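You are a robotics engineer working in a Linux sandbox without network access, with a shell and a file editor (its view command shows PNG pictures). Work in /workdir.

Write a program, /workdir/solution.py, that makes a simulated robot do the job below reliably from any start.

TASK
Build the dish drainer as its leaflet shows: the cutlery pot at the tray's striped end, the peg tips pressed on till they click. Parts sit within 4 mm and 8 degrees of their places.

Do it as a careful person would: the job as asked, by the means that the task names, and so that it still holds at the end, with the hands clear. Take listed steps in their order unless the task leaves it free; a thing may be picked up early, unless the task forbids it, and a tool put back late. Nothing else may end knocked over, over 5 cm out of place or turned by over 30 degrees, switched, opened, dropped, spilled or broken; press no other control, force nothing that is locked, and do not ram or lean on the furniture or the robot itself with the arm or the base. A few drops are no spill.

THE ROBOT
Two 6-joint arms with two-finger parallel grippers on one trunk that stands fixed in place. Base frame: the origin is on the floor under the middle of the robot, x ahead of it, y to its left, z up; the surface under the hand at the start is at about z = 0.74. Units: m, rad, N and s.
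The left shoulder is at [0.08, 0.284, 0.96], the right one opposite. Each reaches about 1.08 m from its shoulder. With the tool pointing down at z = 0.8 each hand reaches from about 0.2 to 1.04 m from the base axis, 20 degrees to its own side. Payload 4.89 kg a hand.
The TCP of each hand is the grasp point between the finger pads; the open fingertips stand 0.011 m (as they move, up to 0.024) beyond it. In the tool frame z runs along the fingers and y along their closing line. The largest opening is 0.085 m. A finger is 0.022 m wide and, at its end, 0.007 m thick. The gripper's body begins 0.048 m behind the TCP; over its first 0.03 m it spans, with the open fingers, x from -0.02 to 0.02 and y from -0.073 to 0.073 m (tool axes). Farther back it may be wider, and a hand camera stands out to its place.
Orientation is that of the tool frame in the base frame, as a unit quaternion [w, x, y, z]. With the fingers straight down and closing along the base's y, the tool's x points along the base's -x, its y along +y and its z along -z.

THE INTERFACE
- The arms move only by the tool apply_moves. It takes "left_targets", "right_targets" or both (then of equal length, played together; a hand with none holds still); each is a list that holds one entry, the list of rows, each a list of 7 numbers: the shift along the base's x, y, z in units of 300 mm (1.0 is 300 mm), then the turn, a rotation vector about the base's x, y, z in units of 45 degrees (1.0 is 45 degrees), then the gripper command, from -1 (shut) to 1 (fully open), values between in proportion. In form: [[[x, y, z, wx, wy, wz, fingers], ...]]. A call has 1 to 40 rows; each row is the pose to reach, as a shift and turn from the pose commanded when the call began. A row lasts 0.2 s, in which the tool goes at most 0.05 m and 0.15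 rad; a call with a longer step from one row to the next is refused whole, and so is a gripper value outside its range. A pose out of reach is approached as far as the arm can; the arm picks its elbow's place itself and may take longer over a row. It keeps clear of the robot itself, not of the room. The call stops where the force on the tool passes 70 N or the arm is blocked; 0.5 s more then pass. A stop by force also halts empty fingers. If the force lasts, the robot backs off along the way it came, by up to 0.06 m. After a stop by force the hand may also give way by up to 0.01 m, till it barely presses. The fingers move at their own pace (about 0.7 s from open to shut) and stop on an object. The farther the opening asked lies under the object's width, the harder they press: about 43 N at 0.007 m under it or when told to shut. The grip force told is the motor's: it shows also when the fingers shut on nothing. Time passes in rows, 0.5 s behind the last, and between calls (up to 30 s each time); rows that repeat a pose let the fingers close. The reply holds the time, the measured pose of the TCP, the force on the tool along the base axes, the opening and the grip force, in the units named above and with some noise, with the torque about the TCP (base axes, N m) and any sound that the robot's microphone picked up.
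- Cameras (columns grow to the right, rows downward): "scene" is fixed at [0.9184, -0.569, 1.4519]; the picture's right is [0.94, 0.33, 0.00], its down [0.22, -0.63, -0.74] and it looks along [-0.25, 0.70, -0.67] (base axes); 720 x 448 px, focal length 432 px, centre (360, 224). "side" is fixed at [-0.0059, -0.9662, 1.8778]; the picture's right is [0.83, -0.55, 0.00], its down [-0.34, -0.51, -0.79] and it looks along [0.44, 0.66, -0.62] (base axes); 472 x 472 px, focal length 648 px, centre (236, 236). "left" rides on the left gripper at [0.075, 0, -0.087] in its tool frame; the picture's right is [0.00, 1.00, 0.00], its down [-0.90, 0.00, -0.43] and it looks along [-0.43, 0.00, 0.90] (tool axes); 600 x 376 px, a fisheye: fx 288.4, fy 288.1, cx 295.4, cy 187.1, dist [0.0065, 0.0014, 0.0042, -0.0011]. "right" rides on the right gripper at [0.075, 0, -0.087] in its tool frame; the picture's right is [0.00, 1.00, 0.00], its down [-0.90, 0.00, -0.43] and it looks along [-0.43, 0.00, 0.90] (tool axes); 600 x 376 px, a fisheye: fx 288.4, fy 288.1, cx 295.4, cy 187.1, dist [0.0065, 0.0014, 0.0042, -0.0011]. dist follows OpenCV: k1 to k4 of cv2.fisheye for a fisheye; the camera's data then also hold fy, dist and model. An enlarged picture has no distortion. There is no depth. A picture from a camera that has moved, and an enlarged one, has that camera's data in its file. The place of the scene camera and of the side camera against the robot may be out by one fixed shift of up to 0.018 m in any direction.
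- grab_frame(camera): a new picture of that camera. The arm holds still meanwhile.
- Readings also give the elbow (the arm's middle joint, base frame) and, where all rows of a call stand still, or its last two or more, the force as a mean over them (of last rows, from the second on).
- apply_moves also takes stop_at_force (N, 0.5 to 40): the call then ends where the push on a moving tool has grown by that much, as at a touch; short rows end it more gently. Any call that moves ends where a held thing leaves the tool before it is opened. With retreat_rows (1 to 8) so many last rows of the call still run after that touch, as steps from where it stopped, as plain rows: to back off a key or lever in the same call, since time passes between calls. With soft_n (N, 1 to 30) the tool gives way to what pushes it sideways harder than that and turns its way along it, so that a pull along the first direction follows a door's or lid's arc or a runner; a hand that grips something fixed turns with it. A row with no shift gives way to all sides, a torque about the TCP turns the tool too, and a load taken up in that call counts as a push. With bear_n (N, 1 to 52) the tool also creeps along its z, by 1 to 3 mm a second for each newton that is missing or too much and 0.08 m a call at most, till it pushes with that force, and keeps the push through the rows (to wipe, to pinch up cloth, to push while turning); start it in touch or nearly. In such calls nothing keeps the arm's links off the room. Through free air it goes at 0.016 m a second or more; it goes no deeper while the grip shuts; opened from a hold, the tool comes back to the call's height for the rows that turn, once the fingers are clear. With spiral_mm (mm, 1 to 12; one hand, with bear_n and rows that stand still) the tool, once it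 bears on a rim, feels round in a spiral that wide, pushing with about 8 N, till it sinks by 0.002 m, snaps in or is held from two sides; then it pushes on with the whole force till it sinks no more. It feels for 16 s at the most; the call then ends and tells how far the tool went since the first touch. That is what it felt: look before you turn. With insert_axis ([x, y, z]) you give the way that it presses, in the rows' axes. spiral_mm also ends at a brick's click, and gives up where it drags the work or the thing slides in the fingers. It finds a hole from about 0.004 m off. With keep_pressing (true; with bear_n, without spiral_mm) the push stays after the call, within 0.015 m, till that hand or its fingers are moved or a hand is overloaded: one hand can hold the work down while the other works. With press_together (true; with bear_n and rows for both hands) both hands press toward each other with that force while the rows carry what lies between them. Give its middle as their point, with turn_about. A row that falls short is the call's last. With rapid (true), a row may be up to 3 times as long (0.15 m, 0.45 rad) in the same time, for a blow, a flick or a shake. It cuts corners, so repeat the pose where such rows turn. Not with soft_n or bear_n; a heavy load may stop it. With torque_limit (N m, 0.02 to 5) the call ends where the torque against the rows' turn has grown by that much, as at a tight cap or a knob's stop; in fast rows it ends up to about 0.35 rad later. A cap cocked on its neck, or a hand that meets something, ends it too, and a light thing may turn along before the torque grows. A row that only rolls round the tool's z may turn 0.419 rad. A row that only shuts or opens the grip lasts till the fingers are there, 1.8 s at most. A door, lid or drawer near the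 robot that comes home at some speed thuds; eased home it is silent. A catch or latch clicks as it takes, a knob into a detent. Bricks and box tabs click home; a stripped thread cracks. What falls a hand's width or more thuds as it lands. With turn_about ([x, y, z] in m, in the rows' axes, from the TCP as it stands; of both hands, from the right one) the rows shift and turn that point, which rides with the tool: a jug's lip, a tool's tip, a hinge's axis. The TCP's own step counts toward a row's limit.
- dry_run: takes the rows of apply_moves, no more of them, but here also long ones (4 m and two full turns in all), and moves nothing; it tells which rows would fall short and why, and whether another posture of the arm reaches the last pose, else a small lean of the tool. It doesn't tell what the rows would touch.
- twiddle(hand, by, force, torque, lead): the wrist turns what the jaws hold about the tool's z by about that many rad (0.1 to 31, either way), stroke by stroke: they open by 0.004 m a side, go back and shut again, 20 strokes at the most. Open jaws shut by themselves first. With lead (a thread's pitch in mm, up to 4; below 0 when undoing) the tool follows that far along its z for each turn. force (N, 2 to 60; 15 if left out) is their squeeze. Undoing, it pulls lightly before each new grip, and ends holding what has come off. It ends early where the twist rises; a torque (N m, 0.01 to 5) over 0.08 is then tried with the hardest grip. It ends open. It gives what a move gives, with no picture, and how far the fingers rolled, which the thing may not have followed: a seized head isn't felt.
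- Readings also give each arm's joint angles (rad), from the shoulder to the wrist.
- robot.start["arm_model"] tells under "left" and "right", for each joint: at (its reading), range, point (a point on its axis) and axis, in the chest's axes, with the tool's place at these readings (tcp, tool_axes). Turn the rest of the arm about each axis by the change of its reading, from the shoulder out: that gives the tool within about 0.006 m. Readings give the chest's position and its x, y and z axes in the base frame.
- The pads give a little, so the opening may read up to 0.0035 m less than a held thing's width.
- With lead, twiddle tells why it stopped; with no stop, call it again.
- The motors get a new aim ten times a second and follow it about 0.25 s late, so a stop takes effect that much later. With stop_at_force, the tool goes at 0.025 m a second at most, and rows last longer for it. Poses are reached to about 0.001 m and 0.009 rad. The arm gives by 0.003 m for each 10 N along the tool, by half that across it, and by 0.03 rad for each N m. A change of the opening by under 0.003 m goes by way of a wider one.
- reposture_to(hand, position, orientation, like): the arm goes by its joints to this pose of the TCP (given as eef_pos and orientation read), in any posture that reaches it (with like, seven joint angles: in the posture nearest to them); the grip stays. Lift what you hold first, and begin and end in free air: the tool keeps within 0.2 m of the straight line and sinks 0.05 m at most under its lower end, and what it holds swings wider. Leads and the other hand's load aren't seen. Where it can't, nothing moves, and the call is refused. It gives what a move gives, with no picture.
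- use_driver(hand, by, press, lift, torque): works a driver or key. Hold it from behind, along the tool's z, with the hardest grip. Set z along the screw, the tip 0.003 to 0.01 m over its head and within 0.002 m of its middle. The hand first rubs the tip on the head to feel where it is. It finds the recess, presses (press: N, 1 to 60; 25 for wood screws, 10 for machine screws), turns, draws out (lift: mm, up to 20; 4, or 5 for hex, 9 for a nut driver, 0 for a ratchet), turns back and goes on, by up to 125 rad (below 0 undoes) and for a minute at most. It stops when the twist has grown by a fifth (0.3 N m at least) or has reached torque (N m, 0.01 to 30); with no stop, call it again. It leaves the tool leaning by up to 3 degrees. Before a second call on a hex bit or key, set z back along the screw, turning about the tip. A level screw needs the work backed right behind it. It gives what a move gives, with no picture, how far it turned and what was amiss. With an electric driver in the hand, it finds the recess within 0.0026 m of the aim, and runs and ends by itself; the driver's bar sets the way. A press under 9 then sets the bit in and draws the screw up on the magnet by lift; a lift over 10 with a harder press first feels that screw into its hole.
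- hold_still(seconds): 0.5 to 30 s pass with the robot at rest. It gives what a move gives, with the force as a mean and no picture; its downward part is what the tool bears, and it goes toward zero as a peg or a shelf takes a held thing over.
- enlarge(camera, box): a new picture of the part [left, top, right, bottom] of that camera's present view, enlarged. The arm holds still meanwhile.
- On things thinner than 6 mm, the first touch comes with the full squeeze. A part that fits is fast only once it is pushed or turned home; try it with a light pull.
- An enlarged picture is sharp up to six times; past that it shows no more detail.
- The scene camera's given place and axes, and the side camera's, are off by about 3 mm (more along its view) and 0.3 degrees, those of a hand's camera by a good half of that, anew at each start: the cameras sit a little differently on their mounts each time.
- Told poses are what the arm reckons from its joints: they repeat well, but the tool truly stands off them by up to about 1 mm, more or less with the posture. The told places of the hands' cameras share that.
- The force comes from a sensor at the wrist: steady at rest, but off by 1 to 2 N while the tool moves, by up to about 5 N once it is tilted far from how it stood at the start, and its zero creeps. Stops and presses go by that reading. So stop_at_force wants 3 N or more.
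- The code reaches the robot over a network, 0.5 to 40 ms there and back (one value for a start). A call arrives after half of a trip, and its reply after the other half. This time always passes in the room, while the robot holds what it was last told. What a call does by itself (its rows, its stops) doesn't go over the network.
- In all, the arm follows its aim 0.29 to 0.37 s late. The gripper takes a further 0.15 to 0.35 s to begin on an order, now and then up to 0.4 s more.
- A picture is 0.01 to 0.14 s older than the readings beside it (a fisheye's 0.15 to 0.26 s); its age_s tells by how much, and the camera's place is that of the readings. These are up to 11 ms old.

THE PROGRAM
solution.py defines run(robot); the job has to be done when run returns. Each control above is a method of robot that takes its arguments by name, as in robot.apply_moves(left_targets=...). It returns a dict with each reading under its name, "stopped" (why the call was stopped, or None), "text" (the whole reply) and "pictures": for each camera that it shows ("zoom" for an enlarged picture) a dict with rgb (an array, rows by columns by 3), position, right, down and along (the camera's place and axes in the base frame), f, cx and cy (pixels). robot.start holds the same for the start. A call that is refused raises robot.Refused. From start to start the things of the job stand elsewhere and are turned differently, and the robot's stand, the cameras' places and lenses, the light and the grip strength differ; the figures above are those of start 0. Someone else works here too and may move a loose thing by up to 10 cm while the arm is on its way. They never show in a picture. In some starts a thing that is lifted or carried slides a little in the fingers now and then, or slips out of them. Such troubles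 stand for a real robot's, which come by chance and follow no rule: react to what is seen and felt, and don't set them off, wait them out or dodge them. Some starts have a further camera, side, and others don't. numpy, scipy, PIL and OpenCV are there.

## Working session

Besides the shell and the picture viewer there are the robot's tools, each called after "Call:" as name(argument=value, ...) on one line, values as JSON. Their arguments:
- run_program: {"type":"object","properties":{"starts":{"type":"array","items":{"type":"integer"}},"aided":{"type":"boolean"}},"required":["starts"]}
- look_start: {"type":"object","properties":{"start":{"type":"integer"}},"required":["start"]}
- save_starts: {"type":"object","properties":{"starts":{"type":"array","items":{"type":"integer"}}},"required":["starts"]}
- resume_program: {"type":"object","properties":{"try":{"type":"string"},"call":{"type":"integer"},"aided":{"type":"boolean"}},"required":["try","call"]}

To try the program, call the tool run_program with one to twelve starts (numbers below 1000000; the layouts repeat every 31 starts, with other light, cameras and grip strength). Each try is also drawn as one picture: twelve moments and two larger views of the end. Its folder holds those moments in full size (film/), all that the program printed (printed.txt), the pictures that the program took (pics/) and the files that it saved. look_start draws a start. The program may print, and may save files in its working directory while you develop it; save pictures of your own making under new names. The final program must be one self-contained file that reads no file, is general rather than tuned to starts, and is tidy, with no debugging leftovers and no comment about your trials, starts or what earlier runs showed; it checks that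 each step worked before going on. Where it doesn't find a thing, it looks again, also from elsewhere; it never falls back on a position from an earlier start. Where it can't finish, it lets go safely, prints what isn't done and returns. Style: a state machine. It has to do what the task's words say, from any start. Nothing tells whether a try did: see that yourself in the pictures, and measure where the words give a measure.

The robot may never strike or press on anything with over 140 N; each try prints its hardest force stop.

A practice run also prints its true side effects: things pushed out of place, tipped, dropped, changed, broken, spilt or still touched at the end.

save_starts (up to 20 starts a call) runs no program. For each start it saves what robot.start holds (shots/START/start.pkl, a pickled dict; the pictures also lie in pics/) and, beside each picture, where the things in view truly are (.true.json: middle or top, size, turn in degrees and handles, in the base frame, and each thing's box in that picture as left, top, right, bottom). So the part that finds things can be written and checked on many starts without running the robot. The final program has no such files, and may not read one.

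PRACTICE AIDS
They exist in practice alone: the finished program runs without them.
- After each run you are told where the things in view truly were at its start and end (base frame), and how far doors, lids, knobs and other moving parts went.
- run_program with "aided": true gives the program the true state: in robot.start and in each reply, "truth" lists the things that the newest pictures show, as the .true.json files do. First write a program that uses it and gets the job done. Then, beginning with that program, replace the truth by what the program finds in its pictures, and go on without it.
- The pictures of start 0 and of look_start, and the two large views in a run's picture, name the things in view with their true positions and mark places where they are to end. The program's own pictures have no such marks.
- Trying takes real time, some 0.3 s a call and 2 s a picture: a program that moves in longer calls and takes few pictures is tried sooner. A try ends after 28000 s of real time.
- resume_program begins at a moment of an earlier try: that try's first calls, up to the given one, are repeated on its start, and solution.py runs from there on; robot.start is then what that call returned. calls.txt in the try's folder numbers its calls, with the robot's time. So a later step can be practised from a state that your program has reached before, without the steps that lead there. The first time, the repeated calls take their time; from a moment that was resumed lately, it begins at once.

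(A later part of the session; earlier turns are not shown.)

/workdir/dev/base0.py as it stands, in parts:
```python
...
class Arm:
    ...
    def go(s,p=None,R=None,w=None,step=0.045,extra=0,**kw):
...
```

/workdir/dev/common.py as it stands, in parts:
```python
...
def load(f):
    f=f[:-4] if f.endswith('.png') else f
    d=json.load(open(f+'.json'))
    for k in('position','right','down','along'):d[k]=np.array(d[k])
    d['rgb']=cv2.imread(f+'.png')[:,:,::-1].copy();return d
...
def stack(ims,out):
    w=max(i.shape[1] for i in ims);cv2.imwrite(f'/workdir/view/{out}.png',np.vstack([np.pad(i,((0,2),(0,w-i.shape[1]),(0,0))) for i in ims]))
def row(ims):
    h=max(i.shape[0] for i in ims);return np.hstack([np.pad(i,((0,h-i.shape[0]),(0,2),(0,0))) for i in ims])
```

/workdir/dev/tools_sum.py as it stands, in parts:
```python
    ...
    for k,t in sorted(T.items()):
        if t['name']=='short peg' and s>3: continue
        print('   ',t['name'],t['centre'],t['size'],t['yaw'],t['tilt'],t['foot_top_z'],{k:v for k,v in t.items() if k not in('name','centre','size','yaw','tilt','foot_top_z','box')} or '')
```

View /workdir/view/a.png

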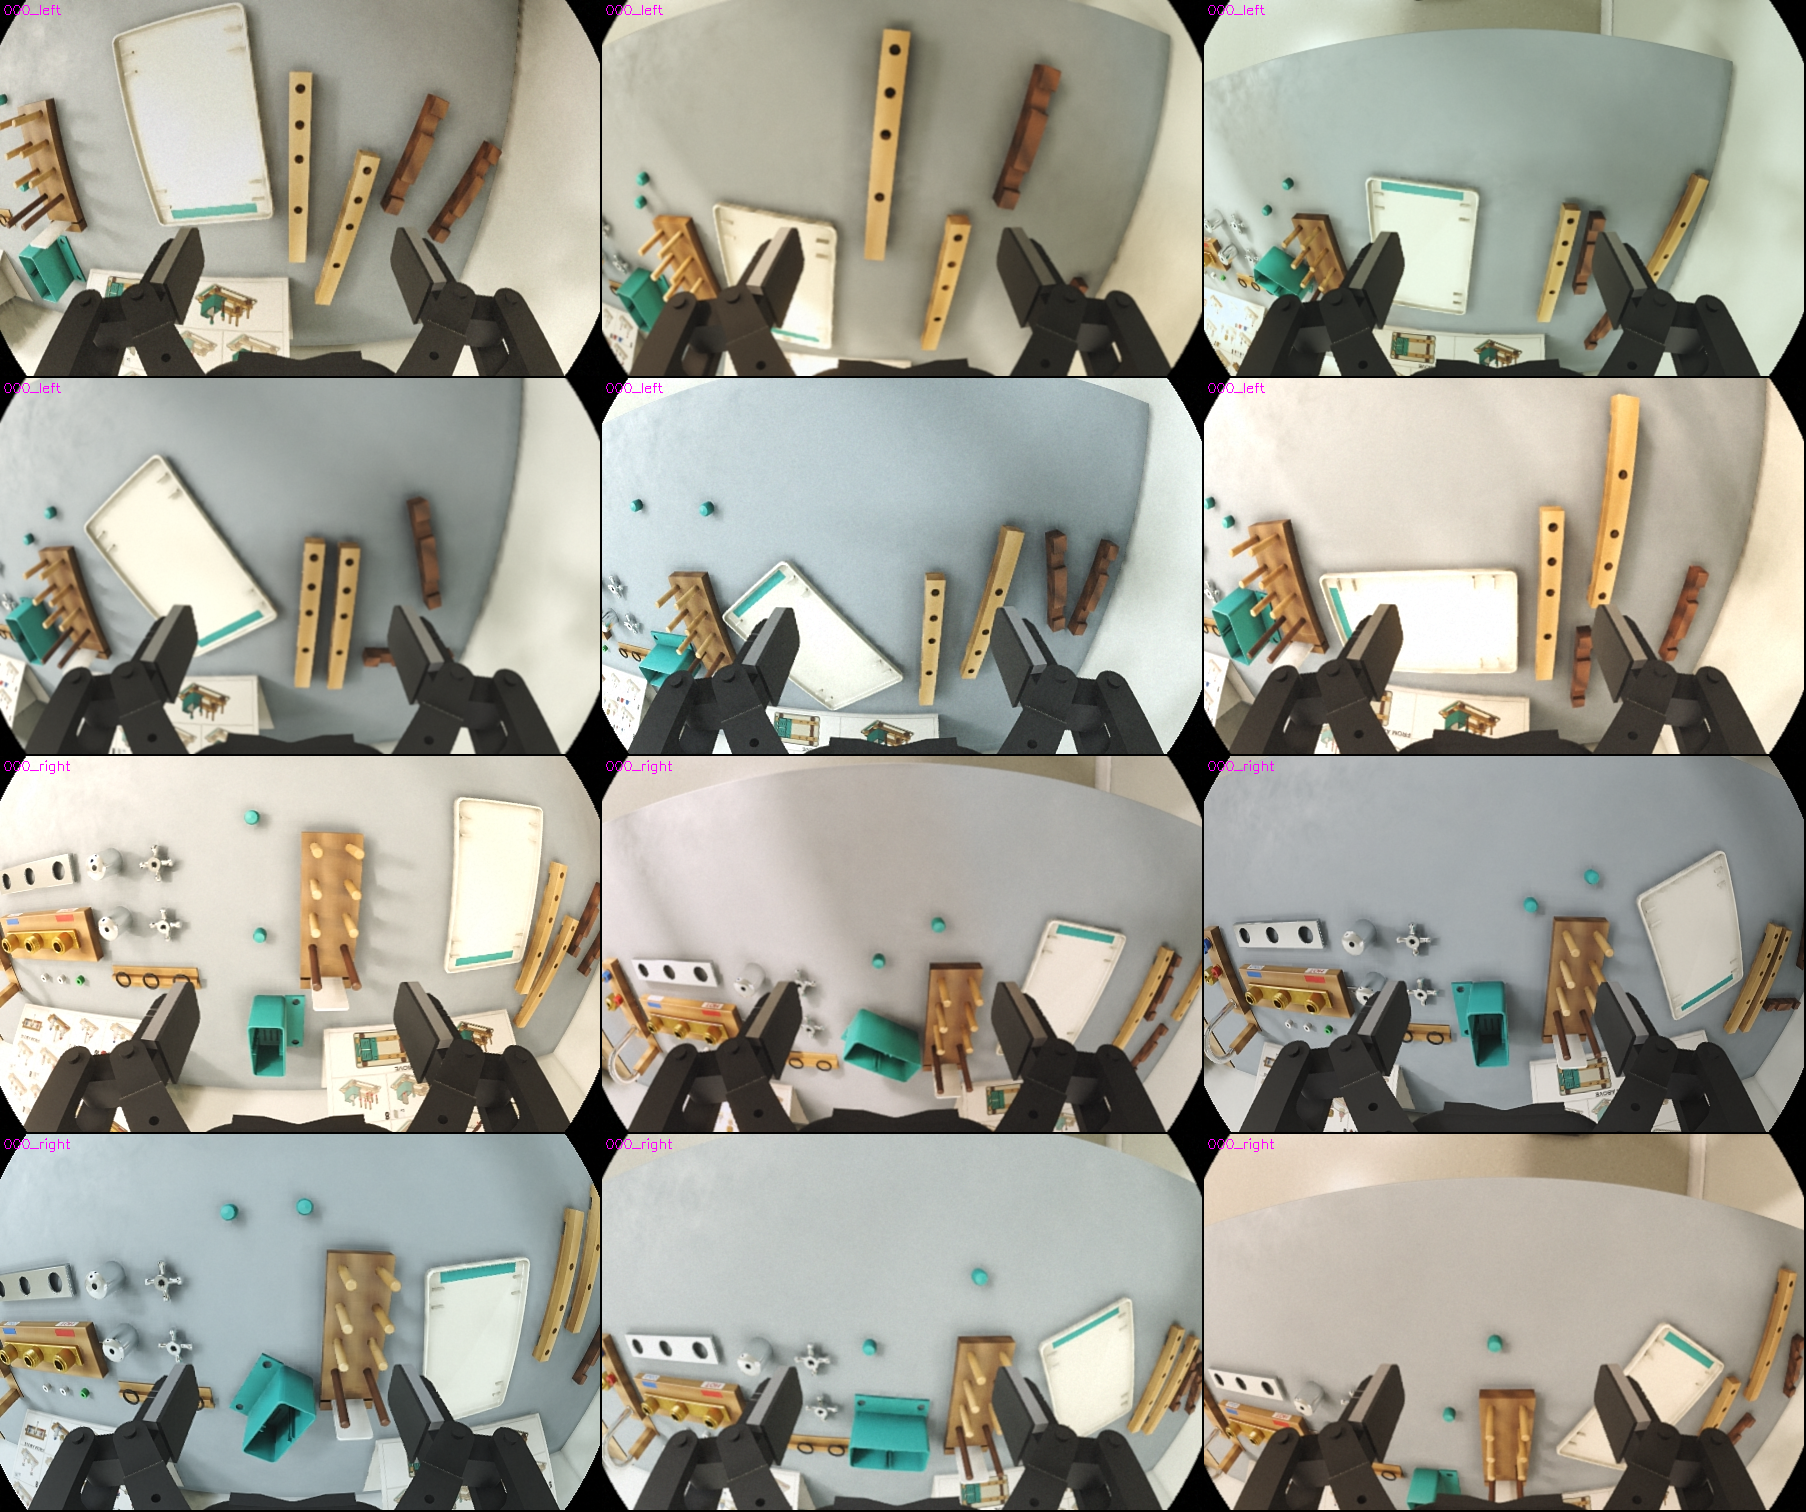

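```bash
cd /workdir; mkdir -p src; cat > src/10_geometry.py <<'E'
"""Build the dish drainer in the order of its leaflet.

The left hand lays the bearers and the rails; the right hand sets the long pegs, the pot, the
tips, the divider and the short pegs. Parts are found by fitting their outlines to the edges in
the hand cameras' pictures. The state machine is the class Job at the end of the file.
"""
import itertools
from collections import namedtuple

import cv2
import numpy as np
from numpy.linalg import inv, norm
from scipy.spatial.transform import Rotation

MM = 0.001
DEG = np.pi / 180
X, Y, Z = np.eye(3)


# ------------------------------------------------------------------------------------ geometry

def unit(v):
    return v / (norm(v, axis=-1, keepdims=True) + 1e-12)


def ramp(v, zero, one):
    return np.clip((v - zero) / (one - zero), 0, 1)


def span(half, step):
    """Evenly spaced values from -half to half, with 0 among them."""
    n = int(round(half / step))
    return np.arange(-n, n + 1) * step


def pose(place=(0, 0, 0), turn=(0, 0, 0)):
    """The 4 x 4 frame at a place, turned by a rotation vector; stacks give stacks."""
    place, turn = np.broadcast_arrays(np.asarray(place, float), np.asarray(turn, float))
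    frame = np.zeros(place.shape[:-1] + (4, 4))
    frame[..., :3, :3] = Rotation.from_rotvec(turn.copy()).as_matrix()
    frame[..., :3, 3] = place
    frame[..., 3, 3] = 1
    return frame


def axes_pose(place, x, y, z):
    return np.vstack([np.column_stack([x, y, z, place]), [0, 0, 0, 1]])


def rotate(frame, vectors):
    return vectors @ np.swapaxes(frame[..., :3, :3], -1, -2)


def apply(frame, points):
    shift = frame[..., :3, 3]
    return rotate(frame, points) + (shift[:, None] if frame.ndim == 3 else shift)


def shifted(frame, shift):
    return pose(shift) @ frame


def turned(frame, turn, about):
    return pose(about, turn) @ pose(-about) @ frame


def turn_between(start, end):
    return Rotation.from_matrix(end[:3, :3] @ start[:3, :3].T).as_rotvec()


def angle(a, b):
    return np.arccos(np.clip(a @ b, -1, 1))


def heading(frame):
    return np.arctan2(frame[1, 0], frame[0, 0])


def box_points(box, step):
    """Points on the surface of a box, which is given by its low and its high corner."""
    counts = np.maximum(2, np.ceil((box[1] - box[0]) / step).astype(int) + 1)
    cells = np.indices(counts).reshape(3, -1).T
    cells = cells[((cells == 0) | (cells == counts - 1)).any(1)]
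    return box[0] + cells / (counts - 1) * (box[1] - box[0])


def box_distance(points, boxes):
    """The signed distance of each point from the nearest of the boxes."""
    out = np.maximum(boxes[:, None, 0] - points, points - boxes[:, None, 1])
    return (norm(np.maximum(out, 0), axis=2) + np.minimum(out.max(2), 0)).min(0)


def behind_boxes(points, eye, boxes, grow):
    """Whether the boxes, grown on all sides, hide each point from the eye."""
    way = eye - points
    way = np.where(abs(way) < 1e-9, 1e-9, way)
    low, high = (boxes[:, None, 0] - grow - points) / way, (boxes[:, None, 1] + grow - points) / way
    enter, leave = np.minimum(low, high).max(2), np.maximum(low, high).min(2)
    return ((enter < leave) & (leave > 0) & (enter < 1)).any(0)
E
cat > src/20_shapes.py <<'E'
# ------------------------------------------------------------------------------------- the kit

Grip = namedtuple("Grip", "centre axis width slack cost")


class Shape:
    """The edges, the bulk and the grips of a kind of part. It is drawn in mm and kept in m.

    A row of edges holds a point, the edge's direction, the normals of its two faces, the signed
    radius of a rounded edge, and whether the edge shows also inside the part's outline.
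    """

    def __init__(self, name, colour=None, round_=False):
        self.name, self.colour, self.round = name, colour, round_
        self.edges = np.zeros((0, 14))
        self.boxes = np.zeros((0, 2, 3))
        self.skin = np.zeros((0, 3))
        self.coloured = np.zeros((0, 3))
        self.grips = []
        self.flips = [np.eye(4)]
        self.rests = [np.eye(4)]

    @property
    def centre(self):
        return (self.skin.min(0) + self.skin.max(0)) / 2

    @property
    def size(self):
        return np.ptp(self.skin, axis=0)

    def add(self, points, along, face_a, face_b, radius=0, crease=True):
        rows = np.zeros((len(points), 14))
        rows[:, 0:3], rows[:, 3:6], rows[:, 6:9], rows[:, 9:12] = points * MM, along, face_a, face_b
        rows[:, 12], rows[:, 13] = radius * MM, crease
        self.edges = np.vstack([self.edges, rows])
        if radius > 0:
            self.add(points, along, face_a, face_b, -radius, crease)

    def line(self, start, end, face_a, face_b, step, **style):
        start, way = np.array(start, float), np.subtract(end, start)
        n = int(round(norm(way) / step))
        self.add(start + np.outer((np.arange(n) + 0.5) / max(n, 1), way), unit(way), face_a, face_b, **style)

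    def ring(self, centre, half_x, half_y, corner, faces, step, **style):
        """A level rounded rectangle; its faces' normals rise from outward by these degrees."""
        for quarter, signs in enumerate([(1, 1), (-1, 1), (-1, -1), (1, -1)]):
            def normals(out):
                return [np.cos(rise * DEG) * out + np.sin(rise * DEG) * Z for rise in faces]
            hub = np.array([(half_x - corner) * signs[0], (half_y - corner) * signs[1], 0])
            n = int(round(corner * np.pi / 2 / step))
            turns = (quarter + (np.arange(n) + 0.5) / max(n, 1)) * np.pi / 2
            out = np.column_stack([np.cos(turns), np.sin(turns), 0 * turns])
            self.add(centre + hub + corner * out, np.cross(Z, out), *normals(out), **style)
            out = [X, Y, -X, -Y][quarter]
            along, end = np.cross(Z, out), centre + hub + corner * out
            self.line(end - 2 * (hub @ along) * along, end, *normals(out), step, **style)

    def prism(self, profile, near, far, step):
        """An anticlockwise outline in x and z, drawn out along y from near to far."""
        corners = np.array([(x, 0, z) for x, z in profile], float)
        sides = np.cross(Y, unit(np.roll(corners, -1, 0) - corners))
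        for i, corner in enumerate(corners):
            for y, cap in ((near, -Y), (far, Y)):
                self.line(corners[i - 1] + y * Y, corner + y * Y, sides[i - 1], cap, step)
            self.line(corner + near * Y, corner + far * Y, sides[i - 1], sides[i], step / 2,
                      crease=sides[i - 1] @ sides[i] < 0.8)

    def box(self, xs, ys, zs):
        box = np.sort(np.array([xs, ys, zs], float).T, axis=0) * MM
        self.boxes = np.concatenate([self.boxes, box[None]])
        self.skin = np.vstack([self.skin, box_points(box, 11 * MM)])

    def paint(self, xs, ys, zs):
        self.coloured = np.vstack([self.coloured, np.array(list(itertools.product(xs, ys, zs))) * MM])

    def grip(self, centre, axis, width, slack, cost=0.0):
        """Fingers may shut here along the axis, coming in wider by the slack."""
        self.grips.append(Grip(np.array(centre) * MM, axis, width * MM, slack * MM, cost))

    def same_when_flipped(self, *axes):
        self.flips += [turned(np.eye(4), np.pi * axis, self.centre) for axis in axes]

    def may_lie(self, *quarter_turns):
        self.rests += [self.set_down(pose(turn=turn * np.pi / 2)) for turn in quarter_turns]

    def set_down(self, frame):
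        """The frame, shifted so that the part's middle is over the origin and its foot at z = 0."""
        middle = apply(frame, self.centre)
        return shifted(frame, [-middle[0], -middle[1], -apply(frame, self.skin)[:, 2].min()])


def rounded(xs, zs, radii):
    """An anticlockwise rectangle from the high corner on, with these corner radii."""
    profile = []
    for quarter, (i, j) in enumerate([(1, 1), (0, 1), (0, 0), (1, 0)]):
        r = radii[quarter]
        for turn in (quarter + np.linspace(0, 1, 4 if r else 1)) * np.pi / 2:
            profile.append((xs[i] + r * (np.cos(turn) + 1 - 2 * i), zs[j] + r * (np.sin(turn) + 1 - 2 * j)))
    return profile


TRAY_FLOOR, RAIL_SEAT, RAIL_HEIGHT, HOLE_DEPTH = 4, 16, 26, 18
BEARER_AT, RAIL_AT, LONG_HOLE, SHORT_HOLES = 105, 50, 45, (-30, -75, -120)
POT_HOLE, POT_FLOOR, TIP_DEPTH = -48, 3, 14


def tray_shape():
    s = Shape("tray", "teal")
    s.ring((0, 0, 12.5), 148.5, 93.5, 10.5, (45, -45), 6, radius=1.5)
    s.ring((134, 0, TRAY_FLOOR + 0.3), 8, 70, 0, (90, 90), 4)
    s.box((-150, 150), (-95, 95), (0, TRAY_FLOOR))
    for side in (-1, 1):
        s.box((147 * side, 150 * side), (-88, 88), (0, 13))
        s.box((-143, 143), (92 * side, 95 * side), (0, 13))
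    s.paint([134], [0, -62, 62, -30, 30], [TRAY_FLOOR])
    return s


def bearer_shape():
    s = Shape("bearer", "dark")
    notch = [(14.9, 28), (13.4, 26.5), (13.4, 18), (-13.4, 18), (-13.4, 26.5), (-14.9, 28)]
    notches = [(at + x, z) for at in (RAIL_AT, -RAIL_AT) for x, z in notch]
    s.prism([(-89, 0), (89, 0), (89, 28), *notches, (-89, 28)], -11, 11, 5)
    s.box((-89, 89), (-11, 11), (0, 18))
    for xs in ((-89, -63.4), (-36.6, 36.6), (63.4, 89)):
        s.box(xs, (-11, 11), (0, 27.5))
    s.paint([0, -82, 82, -50, 50, -25, 25], [0, -5, 5], [13])
    for x in (0, -20, 20, -76, 76):
        s.grip((x, 0, 19), Y, 22, 16, abs(x) / 25)
    s.grip((0, 0, 24), X, 73.2, 10, 1.5)
    s.same_when_flipped(Z)
    s.may_lie(X, 2 * X)
    return s


def rail_shape():
    s = Shape("rail", "light")
    notch = [(-12.9, 0), (-11.4, 1.5), (-11.4, 6), (11.4, 6), (11.4, 1.5), (12.9, 0)]
    notches = [(at + x, z) for at in (-BEARER_AT, BEARER_AT) for x, z in notch]
    s.prism([(-140, 0), *notches, (140, 0), (140, RAIL_HEIGHT), (-140, RAIL_HEIGHT)], -13, 13, 6)
    for x in (LONG_HOLE, *SHORT_HOLES):
        s.ring((x, 0, RAIL_HEIGHT), 6.2, 6.2, 6.2, (90, 90), 1.6)
    s.box((-140, 140), (-13, 13), (6, RAIL_HEIGHT))
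    for xs in ((-140, -117), (-93, 93), (117, 140)):
        s.box(xs, (-13, 13), (0, 8))
    s.paint([0, -134, 134, -98, 98, -52, 70], [0, -6, 6], [18])
    for x in (0, -30, 30, -60, 60):
        s.grip((x, 0, 15), Y, 26, 16, abs(x) / 20)
    s.may_lie(X, -X, 2 * X)
    return s


def peg_shape(name, colour, length):
    s = Shape(name, colour, round_=True)
    for z, r, faces in ((0, 4.5, (-90, -45)), (1.5, 6, (-45, 0)), (length - 1.5, 6, (0, 45)), (length, 4.5, (45, 90))):
        s.ring((0, 0, z), r, r, r, faces, 1.2, crease=r < 6)
    s.line((0, 0, 2), (0, 0, length - 2), 0 * Z, 0 * Z, 2.5, radius=6)
    s.box((-6, 6), (-6, 6), (0, length))
    s.paint([0], [0], length * np.array([0.5, 0.07, 0.93, 0.2, 0.8, 0.35, 0.65]))
    for z, cost in ((12, 0), (length - 12, 0), (25, 1), (length - 25, 1), (length / 2, 3)):
        s.grip((0, 0, z), None, 12, 16, cost)
    s.same_when_flipped(X)
    s.may_lie(Y)
    return s


def pot_shape():
    s = Shape("pot", "teal")
    s.ring((0, 0, 83.5), 27.5, 60.5, 6.5, (45, -45), 4, radius=1.5)
    s.ring((0, 0, 83.5), 27.5, 60.5, 6.5, (135, 225), 4, radius=1.5)
    s.prism([(-62, 0), (-25, 0), (-25, 4), (-62, 4)], -62, 62, 7)
    for side in (-1, 1):
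        s.ring((POT_HOLE, RAIL_AT * side, 4), 7.2, 7.2, 7.2, (90, 90), 1.6)
        for x in (-12, 0, 12):
            s.ring((x, 32.5 * side, POT_FLOOR), 2, 15, 0, (90, 90), 4)
        for end in (-1, 1):
            s.line((21 * end, 54 * side, 8), (21 * end, 54 * side, 80), end * X, side * Y, 5, radius=8)
        s.box((26 * side, 29 * side), (-57, 57), (0, 84))
        s.box((-24, 24), (59 * side, 62 * side), (0, 84))
        s.grip((0, 60.5 * side, 74), Y, 3, 24, 4)
    s.box((-62, 26), (-62, 62), (0, POT_FLOOR))
    s.paint([0, -20, 20], [0, -52, 52], [45, 78])
    s.paint([-48], [-28, 0, 28], [3])
    s.grip((0, 0, 71), X, 58, 20)
    s.may_lie(X, -X, Y, -Y * 1.24, 2 * X)
    return s


def tip_shape():
    s = Shape("tip", "teal", round_=True)
    s.ring((0, 0, 19), 8, 8, 8, (90, 22), 1.2)
    s.ring((0, 0, 14), 10, 10, 10, (22, 0), 1.2, crease=False)
    s.ring((0, 0, 0), 10, 10, 10, (0, -90), 1.2)
    s.ring((0, 0, 0), 6.3, 6.3, 6.3, (-90, -90), 1.2)
    s.line((0, 0, 1), (0, 0, 13), 0 * Z, 0 * Z, 1.5, radius=10)
    s.box((-10, 10), (-10, 10), (0, 19))
    s.paint([0, -3, 3], [0, -3, 3], [10])
    s.grip((0, 0, 10), None, 20, 14)
    s.may_lie(Y, 2 * X)
    return s


def divider_shape():
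    s = Shape("divider", "white")
    s.prism(rounded((-25, 25), (0, 98), (6, 6, 6, 6)), -2, 2, 3)
    s.box((-25, 25), (-2, 2), (5, 93))
    s.box((-20, 20), (-2, 2), (0, 98))
    s.paint([0, -18, 18], [0], [49, 8, 90])
    for z in (92, 6):
        s.grip((0, 0, z), Y, 4, 16)
    for z in (88, 10):
        s.grip((0, 0, z), X, 50, 14, 3)
    s.same_when_flipped(X, Y, Z)
    s.may_lie(X)
    return s


TRAY, BEARER, RAIL, POT = tray_shape(), bearer_shape(), rail_shape(), pot_shape()
TIP, DIVIDER = tip_shape(), divider_shape()
SHORT_PEG, LONG_PEG = peg_shape("short peg", "light", 80), peg_shape("long peg", "dark", 125)
SOCKETS = [(LONG_PEG if x == 50 else SHORT_PEG, pose((x * MM, y * MM, 4 * MM)))
           for x in (-100, -50, 0, 50) for y in (-24, 24)] + [(DIVIDER, pose((105 * MM, 0, 4 * MM), np.pi / 2 * Z))]


def block_shape(filled):
    """The block in which the pegs and the divider come, with them or without."""
    s = Shape("peg block", "wood")
    s.prism([(-125, 0), (122, 0), (122, 20), (-125, 20)], -38, 38, 8)
    s.box((-125, 122), (-38, 38), (0, 20))
    s.paint([0, -116, 80, -60], [0, -29, 29], [18])
    for shape, socket in SOCKETS if filled else []:
        rows = shape.edges[apply(socket, shape.edges[:, :3])[:, 2] > 25 * MM][::3].copy()
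        rows[:, :12] = rotate(socket, rows[:, :12].reshape(-1, 3)).reshape(-1, 12)
        rows[:, :3] += socket[:3, 3]
        s.edges = np.vstack([s.edges, rows])
    return s


BLOCK, FILLED_BLOCK = block_shape(False), block_shape(True)


def fingertip(opening):
    """How far the fingertips stand beyond the TCP."""
    return np.sqrt(0.0571 ** 2 - (opening / 2 - 0.0056) ** 2) - 0.0330


def hand_shape(opening):
    s = Shape("hand")
    gap, tip = opening / 2 / MM, fingertip(opening) / MM
    for side in (-1, 1):
        s.box((-11, 11), (side * gap, side * (gap + 7)), (tip - 38, tip - 2))
        s.box((-9, 9), (side * gap, side * (gap + 7)), (tip - 6, tip))
        s.box((-8, 8), (side * gap, side * (gap + 13.5)), (tip - 40, tip - 6))
        s.box((-16, 16), (side * gap, side * (gap + 26)), (tip - 58, tip - 40))
        s.box((-19, 19), (0, side * (62 + gap / 4)), (-100, -48))
        s.prism(rounded((-11, 11), (tip - 37.5, tip), (3, 3, 0, 0)), *sorted((side * gap, side * (gap + 6.5))), 1.5)
    s.box((-35, 35), (-35, 35), (-200, -100))
    s.box((38, 95), (-15, 15), (-127, -84))
    s.box((-58, -34), (-17, 17), (-124, -84))
    return s


class Body:
    """A thing in the room, where it was last seen."""

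    def __init__(self, shape, frame):
        self.shape, self.frame = shape, frame

    @property
    def centre(self):
        return apply(self.frame, self.shape.centre)

    def distance(self, points):
        return box_distance(apply(inv(self.frame), points), self.shape.boxes)

    def hides(self, points, eye, grow):
        back = inv(self.frame)
        return behind_boxes(apply(back, points), apply(back, eye), self.shape.boxes, grow)
E
cat > src/30_vision.py <<'E'
# -------------------------------------------------------------------------------------- vision

Fit = namedtuple("Fit", "frame share seen")


def camera_frame(picture):
    axes = Rotation.from_matrix(np.column_stack([picture[k] for k in ("right", "down", "along")]))
    return pose(picture["position"], axes.as_rotvec())


def project(lens, points):
    """The pixel (column, row) of each point, which is given in the camera's axes."""
    x, y, z = np.moveaxis(points.astype(np.float32), -1, 0)
    if lens.get("model") == "fisheye":
        off_axis = np.hypot(x, y) + 1e-9
        t = np.arctan2(off_axis, z)
        k, tt = [float(v) for v in lens["dist"]], t * t
        scale = t * (1 + tt * (k[0] + tt * (k[1] + tt * (k[2] + tt * k[3])))) / off_axis
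    else:
        scale = 1 / np.maximum(z, 1e-3)
    return (lens["cx"] - 0.5 + lens["f"] * scale * x, lens["cy"] - 0.5 + lens.get("fy", lens["f"]) * scale * y)


class View:
    """A picture with its camera's frame, and the part of it that the fingers leave free."""

    def __init__(self, picture, frame, covers=()):
        self.lens, self.frame, self.eye = picture, frame, frame[:3, 3]
        self.rgb = picture["rgb"].astype(np.float32)
        self.contrast = self.rgb @ np.float32([[0.33, 1, 0.5], [0.34, -1, 0.5], [0.33, 0, -1]])
        blind = np.zeros(self.rgb.shape[:2], np.uint8)
        for cover in covers:
            outline = np.clip(np.column_stack(self.pixels(cover)), -9000, 9000).astype(np.int32)
            cv2.fillConvexPoly(blind, cv2.convexHull(outline), 1)
        if picture.get("model") == "fisheye":
            blind[cv2.blur(self.rgb, (3, 3)).max(2) < 8] = 1
        blind[[0, -1]] = blind[:, [0, -1]] = 1
        self.free = cv2.dilate(blind, np.ones((7, 7), np.uint8)) == 0
        self.maps = {}

    def pixels(self, points):
        return project(self.lens, (points - self.eye) @ self.frame[:3, :3])

    def pixel_size(self, points):
        return norm(points - self.eye, axis=-1) / self.lens["f"]

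    def read(self, image, u, v):
        """The values of a map of this picture, of whatever size, at these pixels."""
        (rows, columns), (height, width) = image.shape[:2], self.free.shape
        return image[np.clip((v + 0.5) * (rows / height), 0, rows - 1).astype(np.int32),
                     np.clip((u + 0.5) * (columns / width), 0, columns - 1).astype(np.int32)]

    def colour_map(self, colour):
        """How much each pixel is of this colour, with the table taken for grey."""
        if colour not in self.maps:
            r, g, b = np.moveaxis(np.log(cv2.GaussianBlur(self.rgb, (0, 0), 0.8) + 8), 2, 0)
            red, yellow = r - g, g - b
            grey = (np.hypot(red, yellow) < 0.2) & (g > 4.4)
            if grey.mean() > 0.03:
                red, yellow, g = red - np.median(red[grey]), yellow - np.median(yellow[grey]), g - np.median(g[grey])
            hue, chroma = np.arctan2(yellow, red) / DEG, np.hypot(red, yellow)
            wood = ramp(chroma, 0.1, 0.2) * ramp(hue, 5, 15) * ramp(hue, 92, 80)
            self.maps.update(wood=wood, light=wood * ramp(hue, 45, 54), dark=wood * ramp(hue, 56, 48),
                             teal=ramp(-red, 0.1, 0.22), white=ramp(chroma, 0.25, 0.15) * ramp(g, -0.1, 0.05))
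        return self.maps[colour]

    def edge_map(self, shrink):
        """Edges of the shrunken picture as complex numbers: strength, and twice the direction."""
        if shrink not in self.maps:
            small = cv2.resize(self.contrast, None, fx=1 / shrink, fy=1 / shrink, interpolation=cv2.INTER_AREA)
            down, right = np.gradient(cv2.GaussianBlur(small, (0, 0), 0.7), axis=(0, 1))
            parts = np.dstack([(down ** 2 - right ** 2).sum(2), (-2 * down * right).sum(2)])
            parts = cv2.GaussianBlur(parts / ((down ** 2 + right ** 2).sum(2)[..., None] + 36), (0, 0), 1.0)
            self.maps[shrink] = parts[..., 0] + 1j * parts[..., 1]
        return self.maps[shrink]


def blend(views, points, value, unseen):
    """A value at each point, as the mean over the views that show it; near views count most."""
    total, weights = unseen * 1e-3, 1e-3
    for view in views:
        u, v = view.pixels(points)
        weight = view.read(view.free, u, v) / ((points - view.eye) ** 2).sum(-1) ** 3
        total, weights = total + weight * value(view, u, v), weights + weight
    return total / weights


def colour_at(views, points, colour, unseen=0.5):
    return blend(views, points, lambda view, u, v: view.read(view.colour_map(colour), u, v), unseen)


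def edge_scores(views, edges, frames, tolerance):
    """For each frame, how well these edges of a shape fall on edges of the pictures."""
    scores = []
    for chunk in np.array_split(frames, len(frames) // 2000 + 1):
        points = apply(chunk, edges[:, :3])
        ahead = points + rotate(chunk, edges[:, 3:6]) * MM

        def agreement(view, u, v):
            shrink = max(1, int(tolerance / view.pixel_size(frames[:, :3, 3]).min()))
            u2, v2 = view.pixels(ahead)
            way = (u2 - u) + 1j * (v2 - v) + 1e-9
            return (view.read(view.edge_map(shrink), u, v) * way.conj() / way).real
        scores.append(blend(views, points, agreement, 0.15).mean(1))
    return np.concatenate(scores)


def visible_edges(view, shape, frame, others=()):
    """The edge points that the view shows: rows, places, directions along and across them."""
    edges = shape.edges
    points = apply(frame, edges[:, :3])
    along, face_a, face_b = (rotate(frame, edges[:, i:i + 3]) for i in (3, 6, 9))
    radius, crease = edges[:, 12], edges[:, 13] > 0
    to_eye = unit(view.eye - points)
    across = unit(np.cross(along, to_eye))
    bulge = across * radius[:, None]
    points = points + bulge
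    sees_a, sees_b = (face_a * to_eye).sum(1) > 0.04, (face_b * to_eye).sum(1) > 0.04
    on_arc = np.minimum((bulge * face_a).sum(1), (bulge * face_b).sum(1)) >= -0.2 * abs(radius)
    shown = np.where(radius != 0, on_arc, np.where(crease, sees_a | sees_b, sees_a ^ sees_b))
    shown &= view.read(view.free, *view.pixels(points)) & (abs((along * to_eye).sum(1)) < 0.985)
    if not shape.round and len(shape.boxes):
        shown &= ~Body(shape, frame).hides(points, view.eye, -0.6 * MM)
    for body in others:
        shown[shown] = ~body.hides(points[shown], view.eye, 1.0 * MM)
    return np.flatnonzero(shown), points[shown], along[shown], across[shown]


def nearby_edges(view, points, along, across, reach):
    """Offsets across each model edge at which the picture has an edge, and the edges' strengths."""
    step = np.maximum(0.6 * view.pixel_size(points), reach / 14)
    ticks = np.arange(-18, 19)
    line = points[:, None] + (ticks * step[:, None])[..., None] * across[:, None]
    profile = 0
    for side in (-2, -1, 0, 1, 2):
        u, v = view.pixels(line + (side * step)[:, None, None] * along[:, None])
        profile = profile + cv2.remap(view.contrast, np.float32(u), np.float32(v), cv2.INTER_LINEAR) / 5
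    slope = norm(np.gradient(cv2.GaussianBlur(profile, (7, 1), 1.0), axis=1), axis=2)
    before, here, after = slope[:, :-2], slope[:, 1:-1], slope[:, 2:]
    peak = (here > before) & (here >= after) & view.read(view.free, u, v)[:, 1:-1]
    fraction = np.clip(0.5 * (before - after) / np.minimum(before + after - 2 * here, -1e-6), -0.5, 0.5)
    faint = np.maximum(2.0, 0.2 * here.max(1, keepdims=True))
    return (ticks[1:-1] + fraction) * step[:, None], peak * here ** 2 / (here ** 2 + faint ** 2)


def fit(views, shape, frame, loose, others=(), axes=np.eye(3), reaches=(4 * MM, 2 * MM, 1 * MM), about=None):
    """Move a shape until its edges lie on those of the pictures.

    loose tells how far it may be off: three shifts along and three turns about the axes. The
    result has the frame, the share of the edge points that found an edge, and their number.
    """
    about = apply(frame, shape.centre) if about is None else about
    stiffness, moved = np.diag(1 / np.square(loose)), np.zeros(6)
    for reach in reaches:
        found = []
        for view in views:
            _, points, along, across = visible_edges(view, shape, frame, others)
            if len(points):
                lever = np.hstack([across @ axes, np.cross(points - about, across) @ axes])
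                found.append((lever, view.pixel_size(points), *nearby_edges(view, points, along, across, reach)))
        if not found:
            return Fit(frame, 0.0, 0)
        lever, pixel, offsets, strengths = (np.concatenate(column) for column in zip(*found))
        rows, step = np.arange(len(lever)), np.zeros(6)
        for narrowing in (0.7, 0.55, 0.4, 0.3, 0.25, 0.2):
            width = np.maximum(narrowing * reach, 0.8 * pixel)
            appeal = strengths * np.exp(-0.5 * ((offsets - (lever @ step)[:, None]) / width[:, None]) ** 2)
            best = appeal.argmax(1)
            weighted = lever.T * appeal[rows, best] / (0.3 * MM + pixel) ** 2
            step = np.linalg.solve(weighted @ lever + stiffness, weighted @ offsets[rows, best] - stiffness @ moved)
        frame = shifted(turned(frame, axes @ step[3:], about), axes @ step[:3])
        about, moved = about + axes @ step[:3], moved + step
    near = abs(offsets[rows, best] - lever @ step) < 0.25 * MM + pixel
    return Fit(frame, float(np.mean(near & (strengths[rows, best] > 0.4))), len(rows))


def looseness(shifts, turns):
    return np.r_[np.multiply(shifts, MM), np.multiply(turns, DEG)]


ON_TABLE = looseness((20, 20, 0.7), (0.15, 0.15, 15))
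E
cat > dev/lib.py <<'E'
import glob,sys
sys.path.insert(0,'/workdir/dev')
from common import load,truth,stack,row,ortho,ticks,plane
import pickle,json
for _f in sorted(glob.glob('/workdir/src/[0-8]*.py')):exec(compile(open(_f).read(),_f,'exec'))
np.set_printoptions(precision=2,suppress=True,linewidth=170)
def overlay(view,items,others=(),scale=1):
    im=cv2.resize(view.lens['rgb'][:,:,::-1],None,fx=scale,fy=scale,interpolation=cv2.INTER_CUBIC).copy()
    for shape,frame in items:
        i,p,a,c=visible_edges(view,shape,frame,[o for o in others if o.frame is not frame])
        if not len(p):continue
        o,s=nearby_edges(view,p,a,c,1*MM);ok=((abs(o)<0.25*MM+view.pixel_size(p)[:,None])&(s>0.4)).any(1)
        for u,v,k in zip(*view.pixels(p),ok):cv2.circle(im,(int(((u+.5)*scale-.5)*16),int(((v+.5)*scale-.5)*16)),18,(255,0,0) if k else (0,0,255),-1,cv2.LINE_AA,4)
    return im
def resid(view,shape,frame,others=(),reach=1.5*MM):
    i,p,a,c=visible_edges(view,shape,frame,others);o,s=nearby_edges(view,p,a,c,reach)
    b=(s*np.exp(-0.5*(o/(reach*.6))**2)).argmax(1);r=np.arange(len(p))
    return i,apply(inv(frame),p),rotate(inv(frame),c),o[r,b],s[r,b]
def show(f):return f'{f[:3,3]*1000} rot {Rotation.from_matrix(f[:3,:3]).as_euler("ZYX")/DEG}'
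E
python3 - <<'E'
import sys;sys.path.insert(0,'dev')
from lib import *
D='runs/005_start2/pics/';D4='runs/004_start2/pics/'
def V(f):p=load(f);return View(p,camera_frame(p))
p=load('runs/003_start2/pics/002_zoom')
ray=lambda u,v:p['along']+p['right']*(u-p['cx'])/p['f']+p['down']*(v-p['cy'])/p['f']
hit=lambda r,n,o:p['position']+r*((o-p['position'])@n)/(r@n)
A=hit(ray(139,243),Z,0.741*Z);B=hit(ray(453,438),Z,0.741*Z);C=hit(ray(627,150),unit(B-A),B);print(A*1000,B*1000,norm(B-A),(C-B)*1000,norm(C-B),angle(unit(C-B),Z)/DEG)
ims=[]
blk=pose((0.752,-0.182,0.74));pot=pose((0.777,-0.321,0.74),-19*DEG*Z)@pose((0.0165,0,0))
for f,items in ((D4+'017_zoom',[(TRAY,pose((0.791,0.058,0.74),-92*DEG*Z))]),(D4+'026_zoom',[(RAIL,pose((0.753,0.271,0.74),9*DEG*Z)),(RAIL,pose((0.714,0.381,0.74),-5*DEG*Z))]),
  (D+'014_zoom',[(POT,pot)]),(D+'018_zoom',[(POT,pot)]),(D+'023_zoom',[(BLOCK,blk)]+[(s,blk@k) for s,k in SOCKETS]),(D+'026_zoom',[(BLOCK,blk)]+[(s,blk@k) for s,k in SOCKETS[-3:]])):
    v=V(f);out=[]
    for s,fr in items:
        r=fit([v],s,fr,ON_TABLE,reaches=(3*MM,2*MM,1*MM) if not s.round else (1.5*MM,MM));print(f[-8:],s.name,show(r.frame),round(r.share,2),r.seen);out.append((s,r.frame))
    ims.append(overlay(v,out))
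stack([row(ims[:3]),row(ims[3:])],'a')
E
```

```text
[951.49 261.86 741.  ] [ 984.1  -158.22  741.  ] 0.4213453775518082 [158.97  12.34 256.12] 0.3016928442908951 31.904182940354843
017_zoom tray [792.94  57.38 740.85] rot [-92.04  -0.04   0.  ] 1.0 238
026_zoom rail [754.18 268.61 740.54] rot [ 8.78  0.02 -0.01] 0.98 245
026_zoom rail [715.14 379.72 740.68] rot [-4.72  0.    0.  ] 1.0 242
014_zoom pot [ 791.36 -326.65  741.33] rot [-19.21   0.11  -0.13] 0.82 414
018_zoom pot [ 791.86 -326.67  740.51] rot [-18.97   0.03  -0.07] 0.63 340
023_zoom peg block [ 751.12 -180.09  739.92] rot [1.19 0.   0.  ] 0.22 100
023_zoom short peg [ 650.83 -206.2   743.99] rot [ 0.11 -0.01 -0.09] 0.84 115
023_zoom short peg [ 650.92 -157.82  744.01] rot [-0.01  0.03 -0.07] 0.75 115
023_zoom short peg [ 701.27 -205.97  744.02] rot [ 0.   -0.01  0.  ] 0.73 55
023_zoom short peg [ 701.42 -157.79  744.03] rot [ 0.01 -0.01 -0.01] 0.82 56
023_zoom short peg [ 751.66 -206.24  743.95] rot [-0.06 -0.04 -0.05] 0.93 54
023_zoom short peg [ 751.48 -157.96  744.06] rot [ 0.    0.04 -0.03] 0.91 56
023_zoom long peg [ 801.85 -206.31  744.03] rot [ 0.06  0.04 -0.12] 0.92 150
023_zoom long peg [ 802.13 -158.15  743.99] rot [ 0.08 -0.05 -0.14] 0.91 150
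023_zoom divider [ 856.86 -182.45  744.04] rot [89.88  0.05  0.  ] 0.82 121
026_zoom peg block [ 752.71 -190.71  739.97] rot [5.48 0.   0.  ] 0.15 40
026_zoom long peg [ 801.88 -206.38  744.06] rot [ 0.7   0.09 -0.28] 0.87 150
026_zoom long peg [ 802.27 -157.99  744.03] rot [-1.36 -0.08 -0.23] 0.91 152
026_zoom divider [ 856.99 -182.29  743.93] rot [89.85  0.11 -0.  ] 0.81 121
```

View /workdir/view/a.png

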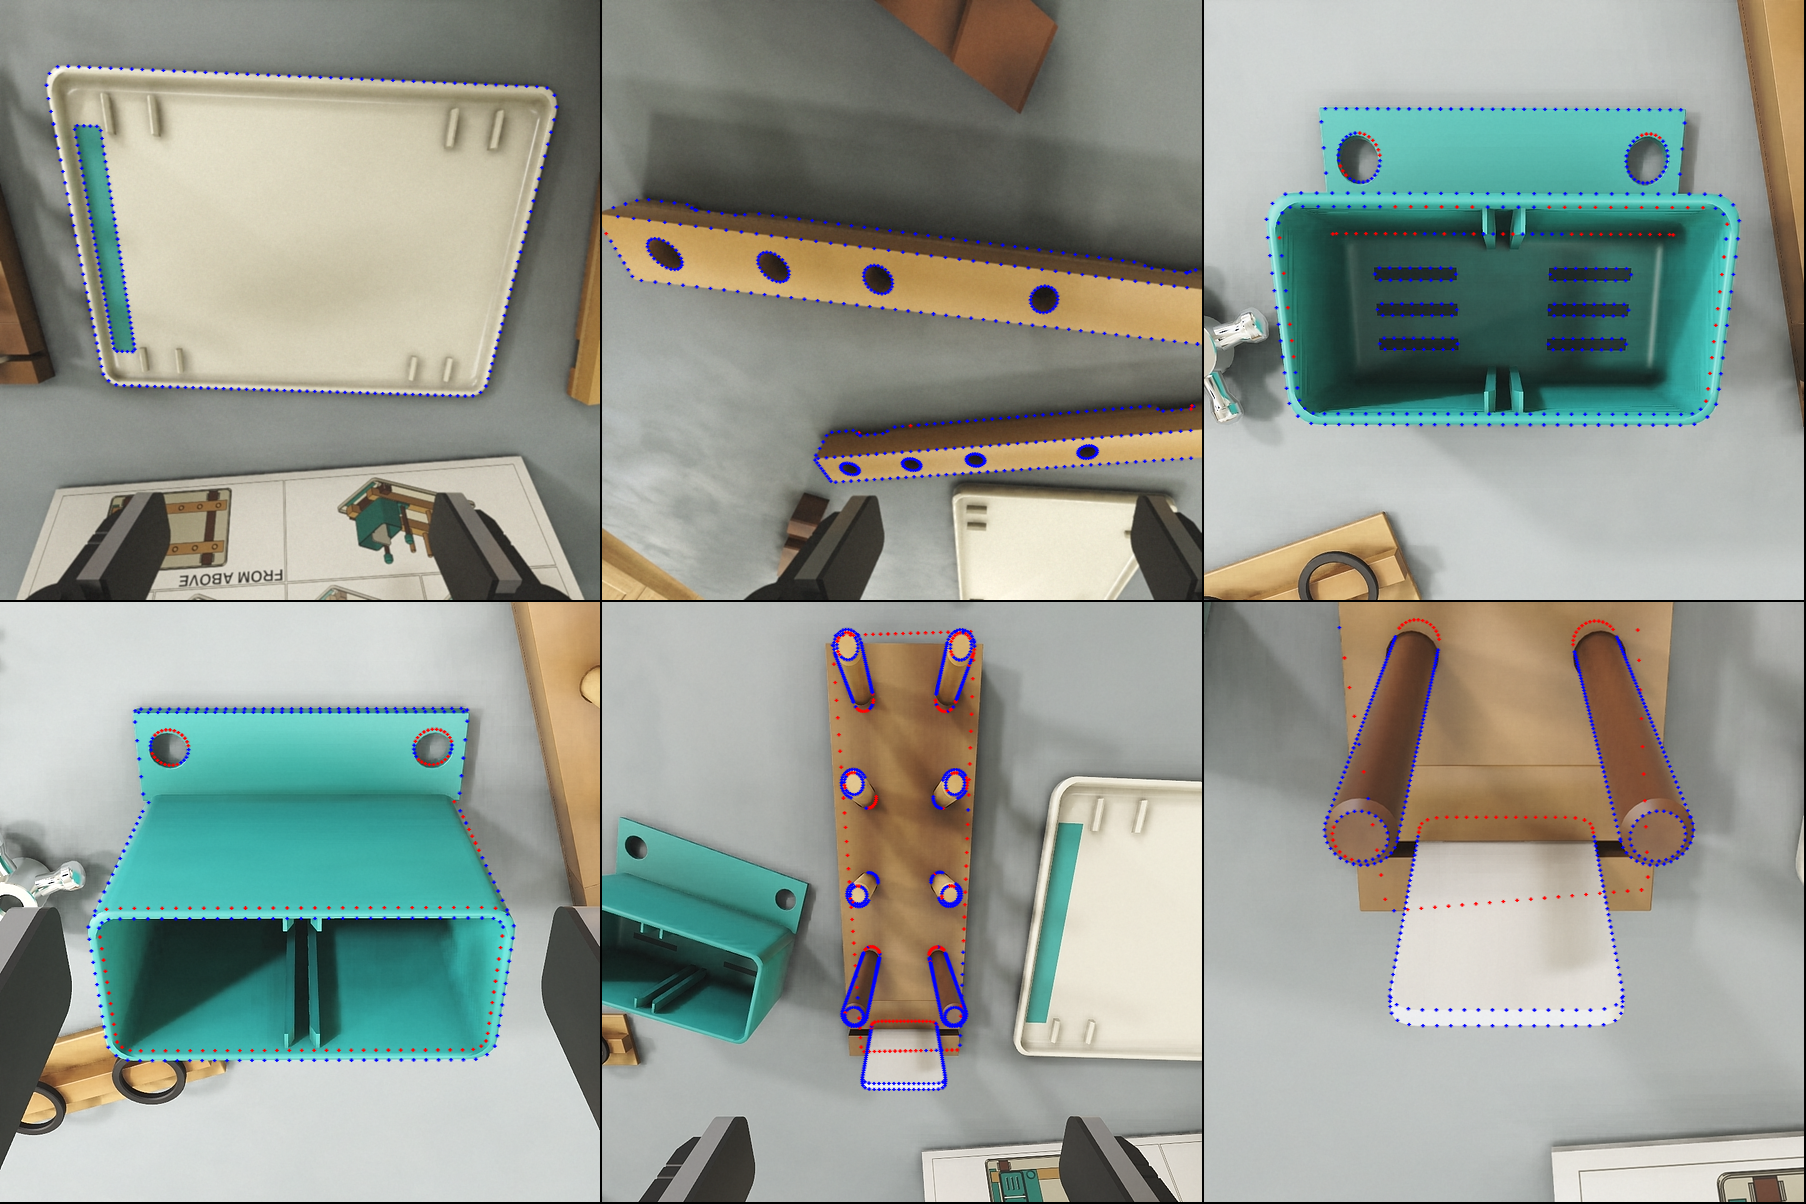

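```bash
cd /workdir; cat dev/base0.py > solution.py; cat >> solution.py <<'E'
def run(robot):
    L=Arm(robot,'left');R=Arm(robot,'right');log=[]
    T={}
    for t in robot.start['truth']:T.setdefault(t['name'],[]).append(t)
    def snap(A,tag,box):
        p=robot.enlarge(camera=A.n,box=box)['pictures']['zoom']
        log.append((A.n,tag,p,{k:A.last[A.n+k] for k in('_eef_pos','_orientation','_grip_width')},A.p,A.R.as_matrix()))
    def look(A,tag,P,yaw,z,box,tilt=0,back=0.0):
        yaw=np.radians(yaw)
        A.go(np.array([P[0],P[1],z])-back*np.array([np.cos(yaw),np.sin(yaw),0]),down(yaw)*Rot.from_euler('y',-tilt),extra=5)
        snap(A,tag,box)
    L.go([0.45,0.28,1.0]);R.go([0.5,-0.35,1.0])
    for A in(L,R):
        for w,box in((0.085,[150,170,440,340]),(0.06,[175,170,415,340]),(0.035,[215,180,375,340]),(0.012,[235,195,355,315]),(0.085,[150,170,440,340])):
            A.go(w=w,extra=7);snap(A,'fingers',box)
    pot=T['cutlery pot'][0]['centre'];blk=np.array(T['pot divider'][0]['centre'])-[0.105,0,0];tray=T['enamel drainer tray'][0]['centre'];tip=T['peg tip'][0]['centre']
    for yaw,tilt,back in((0,0,-0.04),(-70,0,-0.04),(-140,0,-0.04),(-50,0.3,0.02),(60,0,-0.04),(130,0,-0.04),(20,0.3,0.02)):
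        look(R,'pot',pot,yaw,0.92,[180,30,410,250],tilt,back)
    for yaw,tilt,back in((0,0,0.0),(-90,0.3,0.05),(0,0.4,0.1),(90,0.2,0.03),(150,0,0)):
        look(R,'block',blk,yaw,0.95,[150,30,440,300],tilt,back)
    R.go(R=down(0))
    for yaw,tilt,back in((0,0,-0.07),(-60,0,0.02)):
        look(R,'tip',tip,yaw,0.9,[240,30,350,240],tilt,back)
    R.go([0.5,-0.35,1.0],down(0))
    for yaw,tilt,back,z in((0,0,-0.04,0.93),(-90,0,-0.04,0.9),(-170,0,-0.04,0.93),(-50,0.3,0.04,0.9),(70,0,-0.04,0.9),(70,0.5,0.12,0.82)):
        look(L,'tray',tray,yaw,z,[110,0,480,330],tilt,back)
    L.go([0.45,0.28,1.0],down(0))
    pickle.dump(log,open('cal.pkl','wb'))
E
```

```text
(no output)
```

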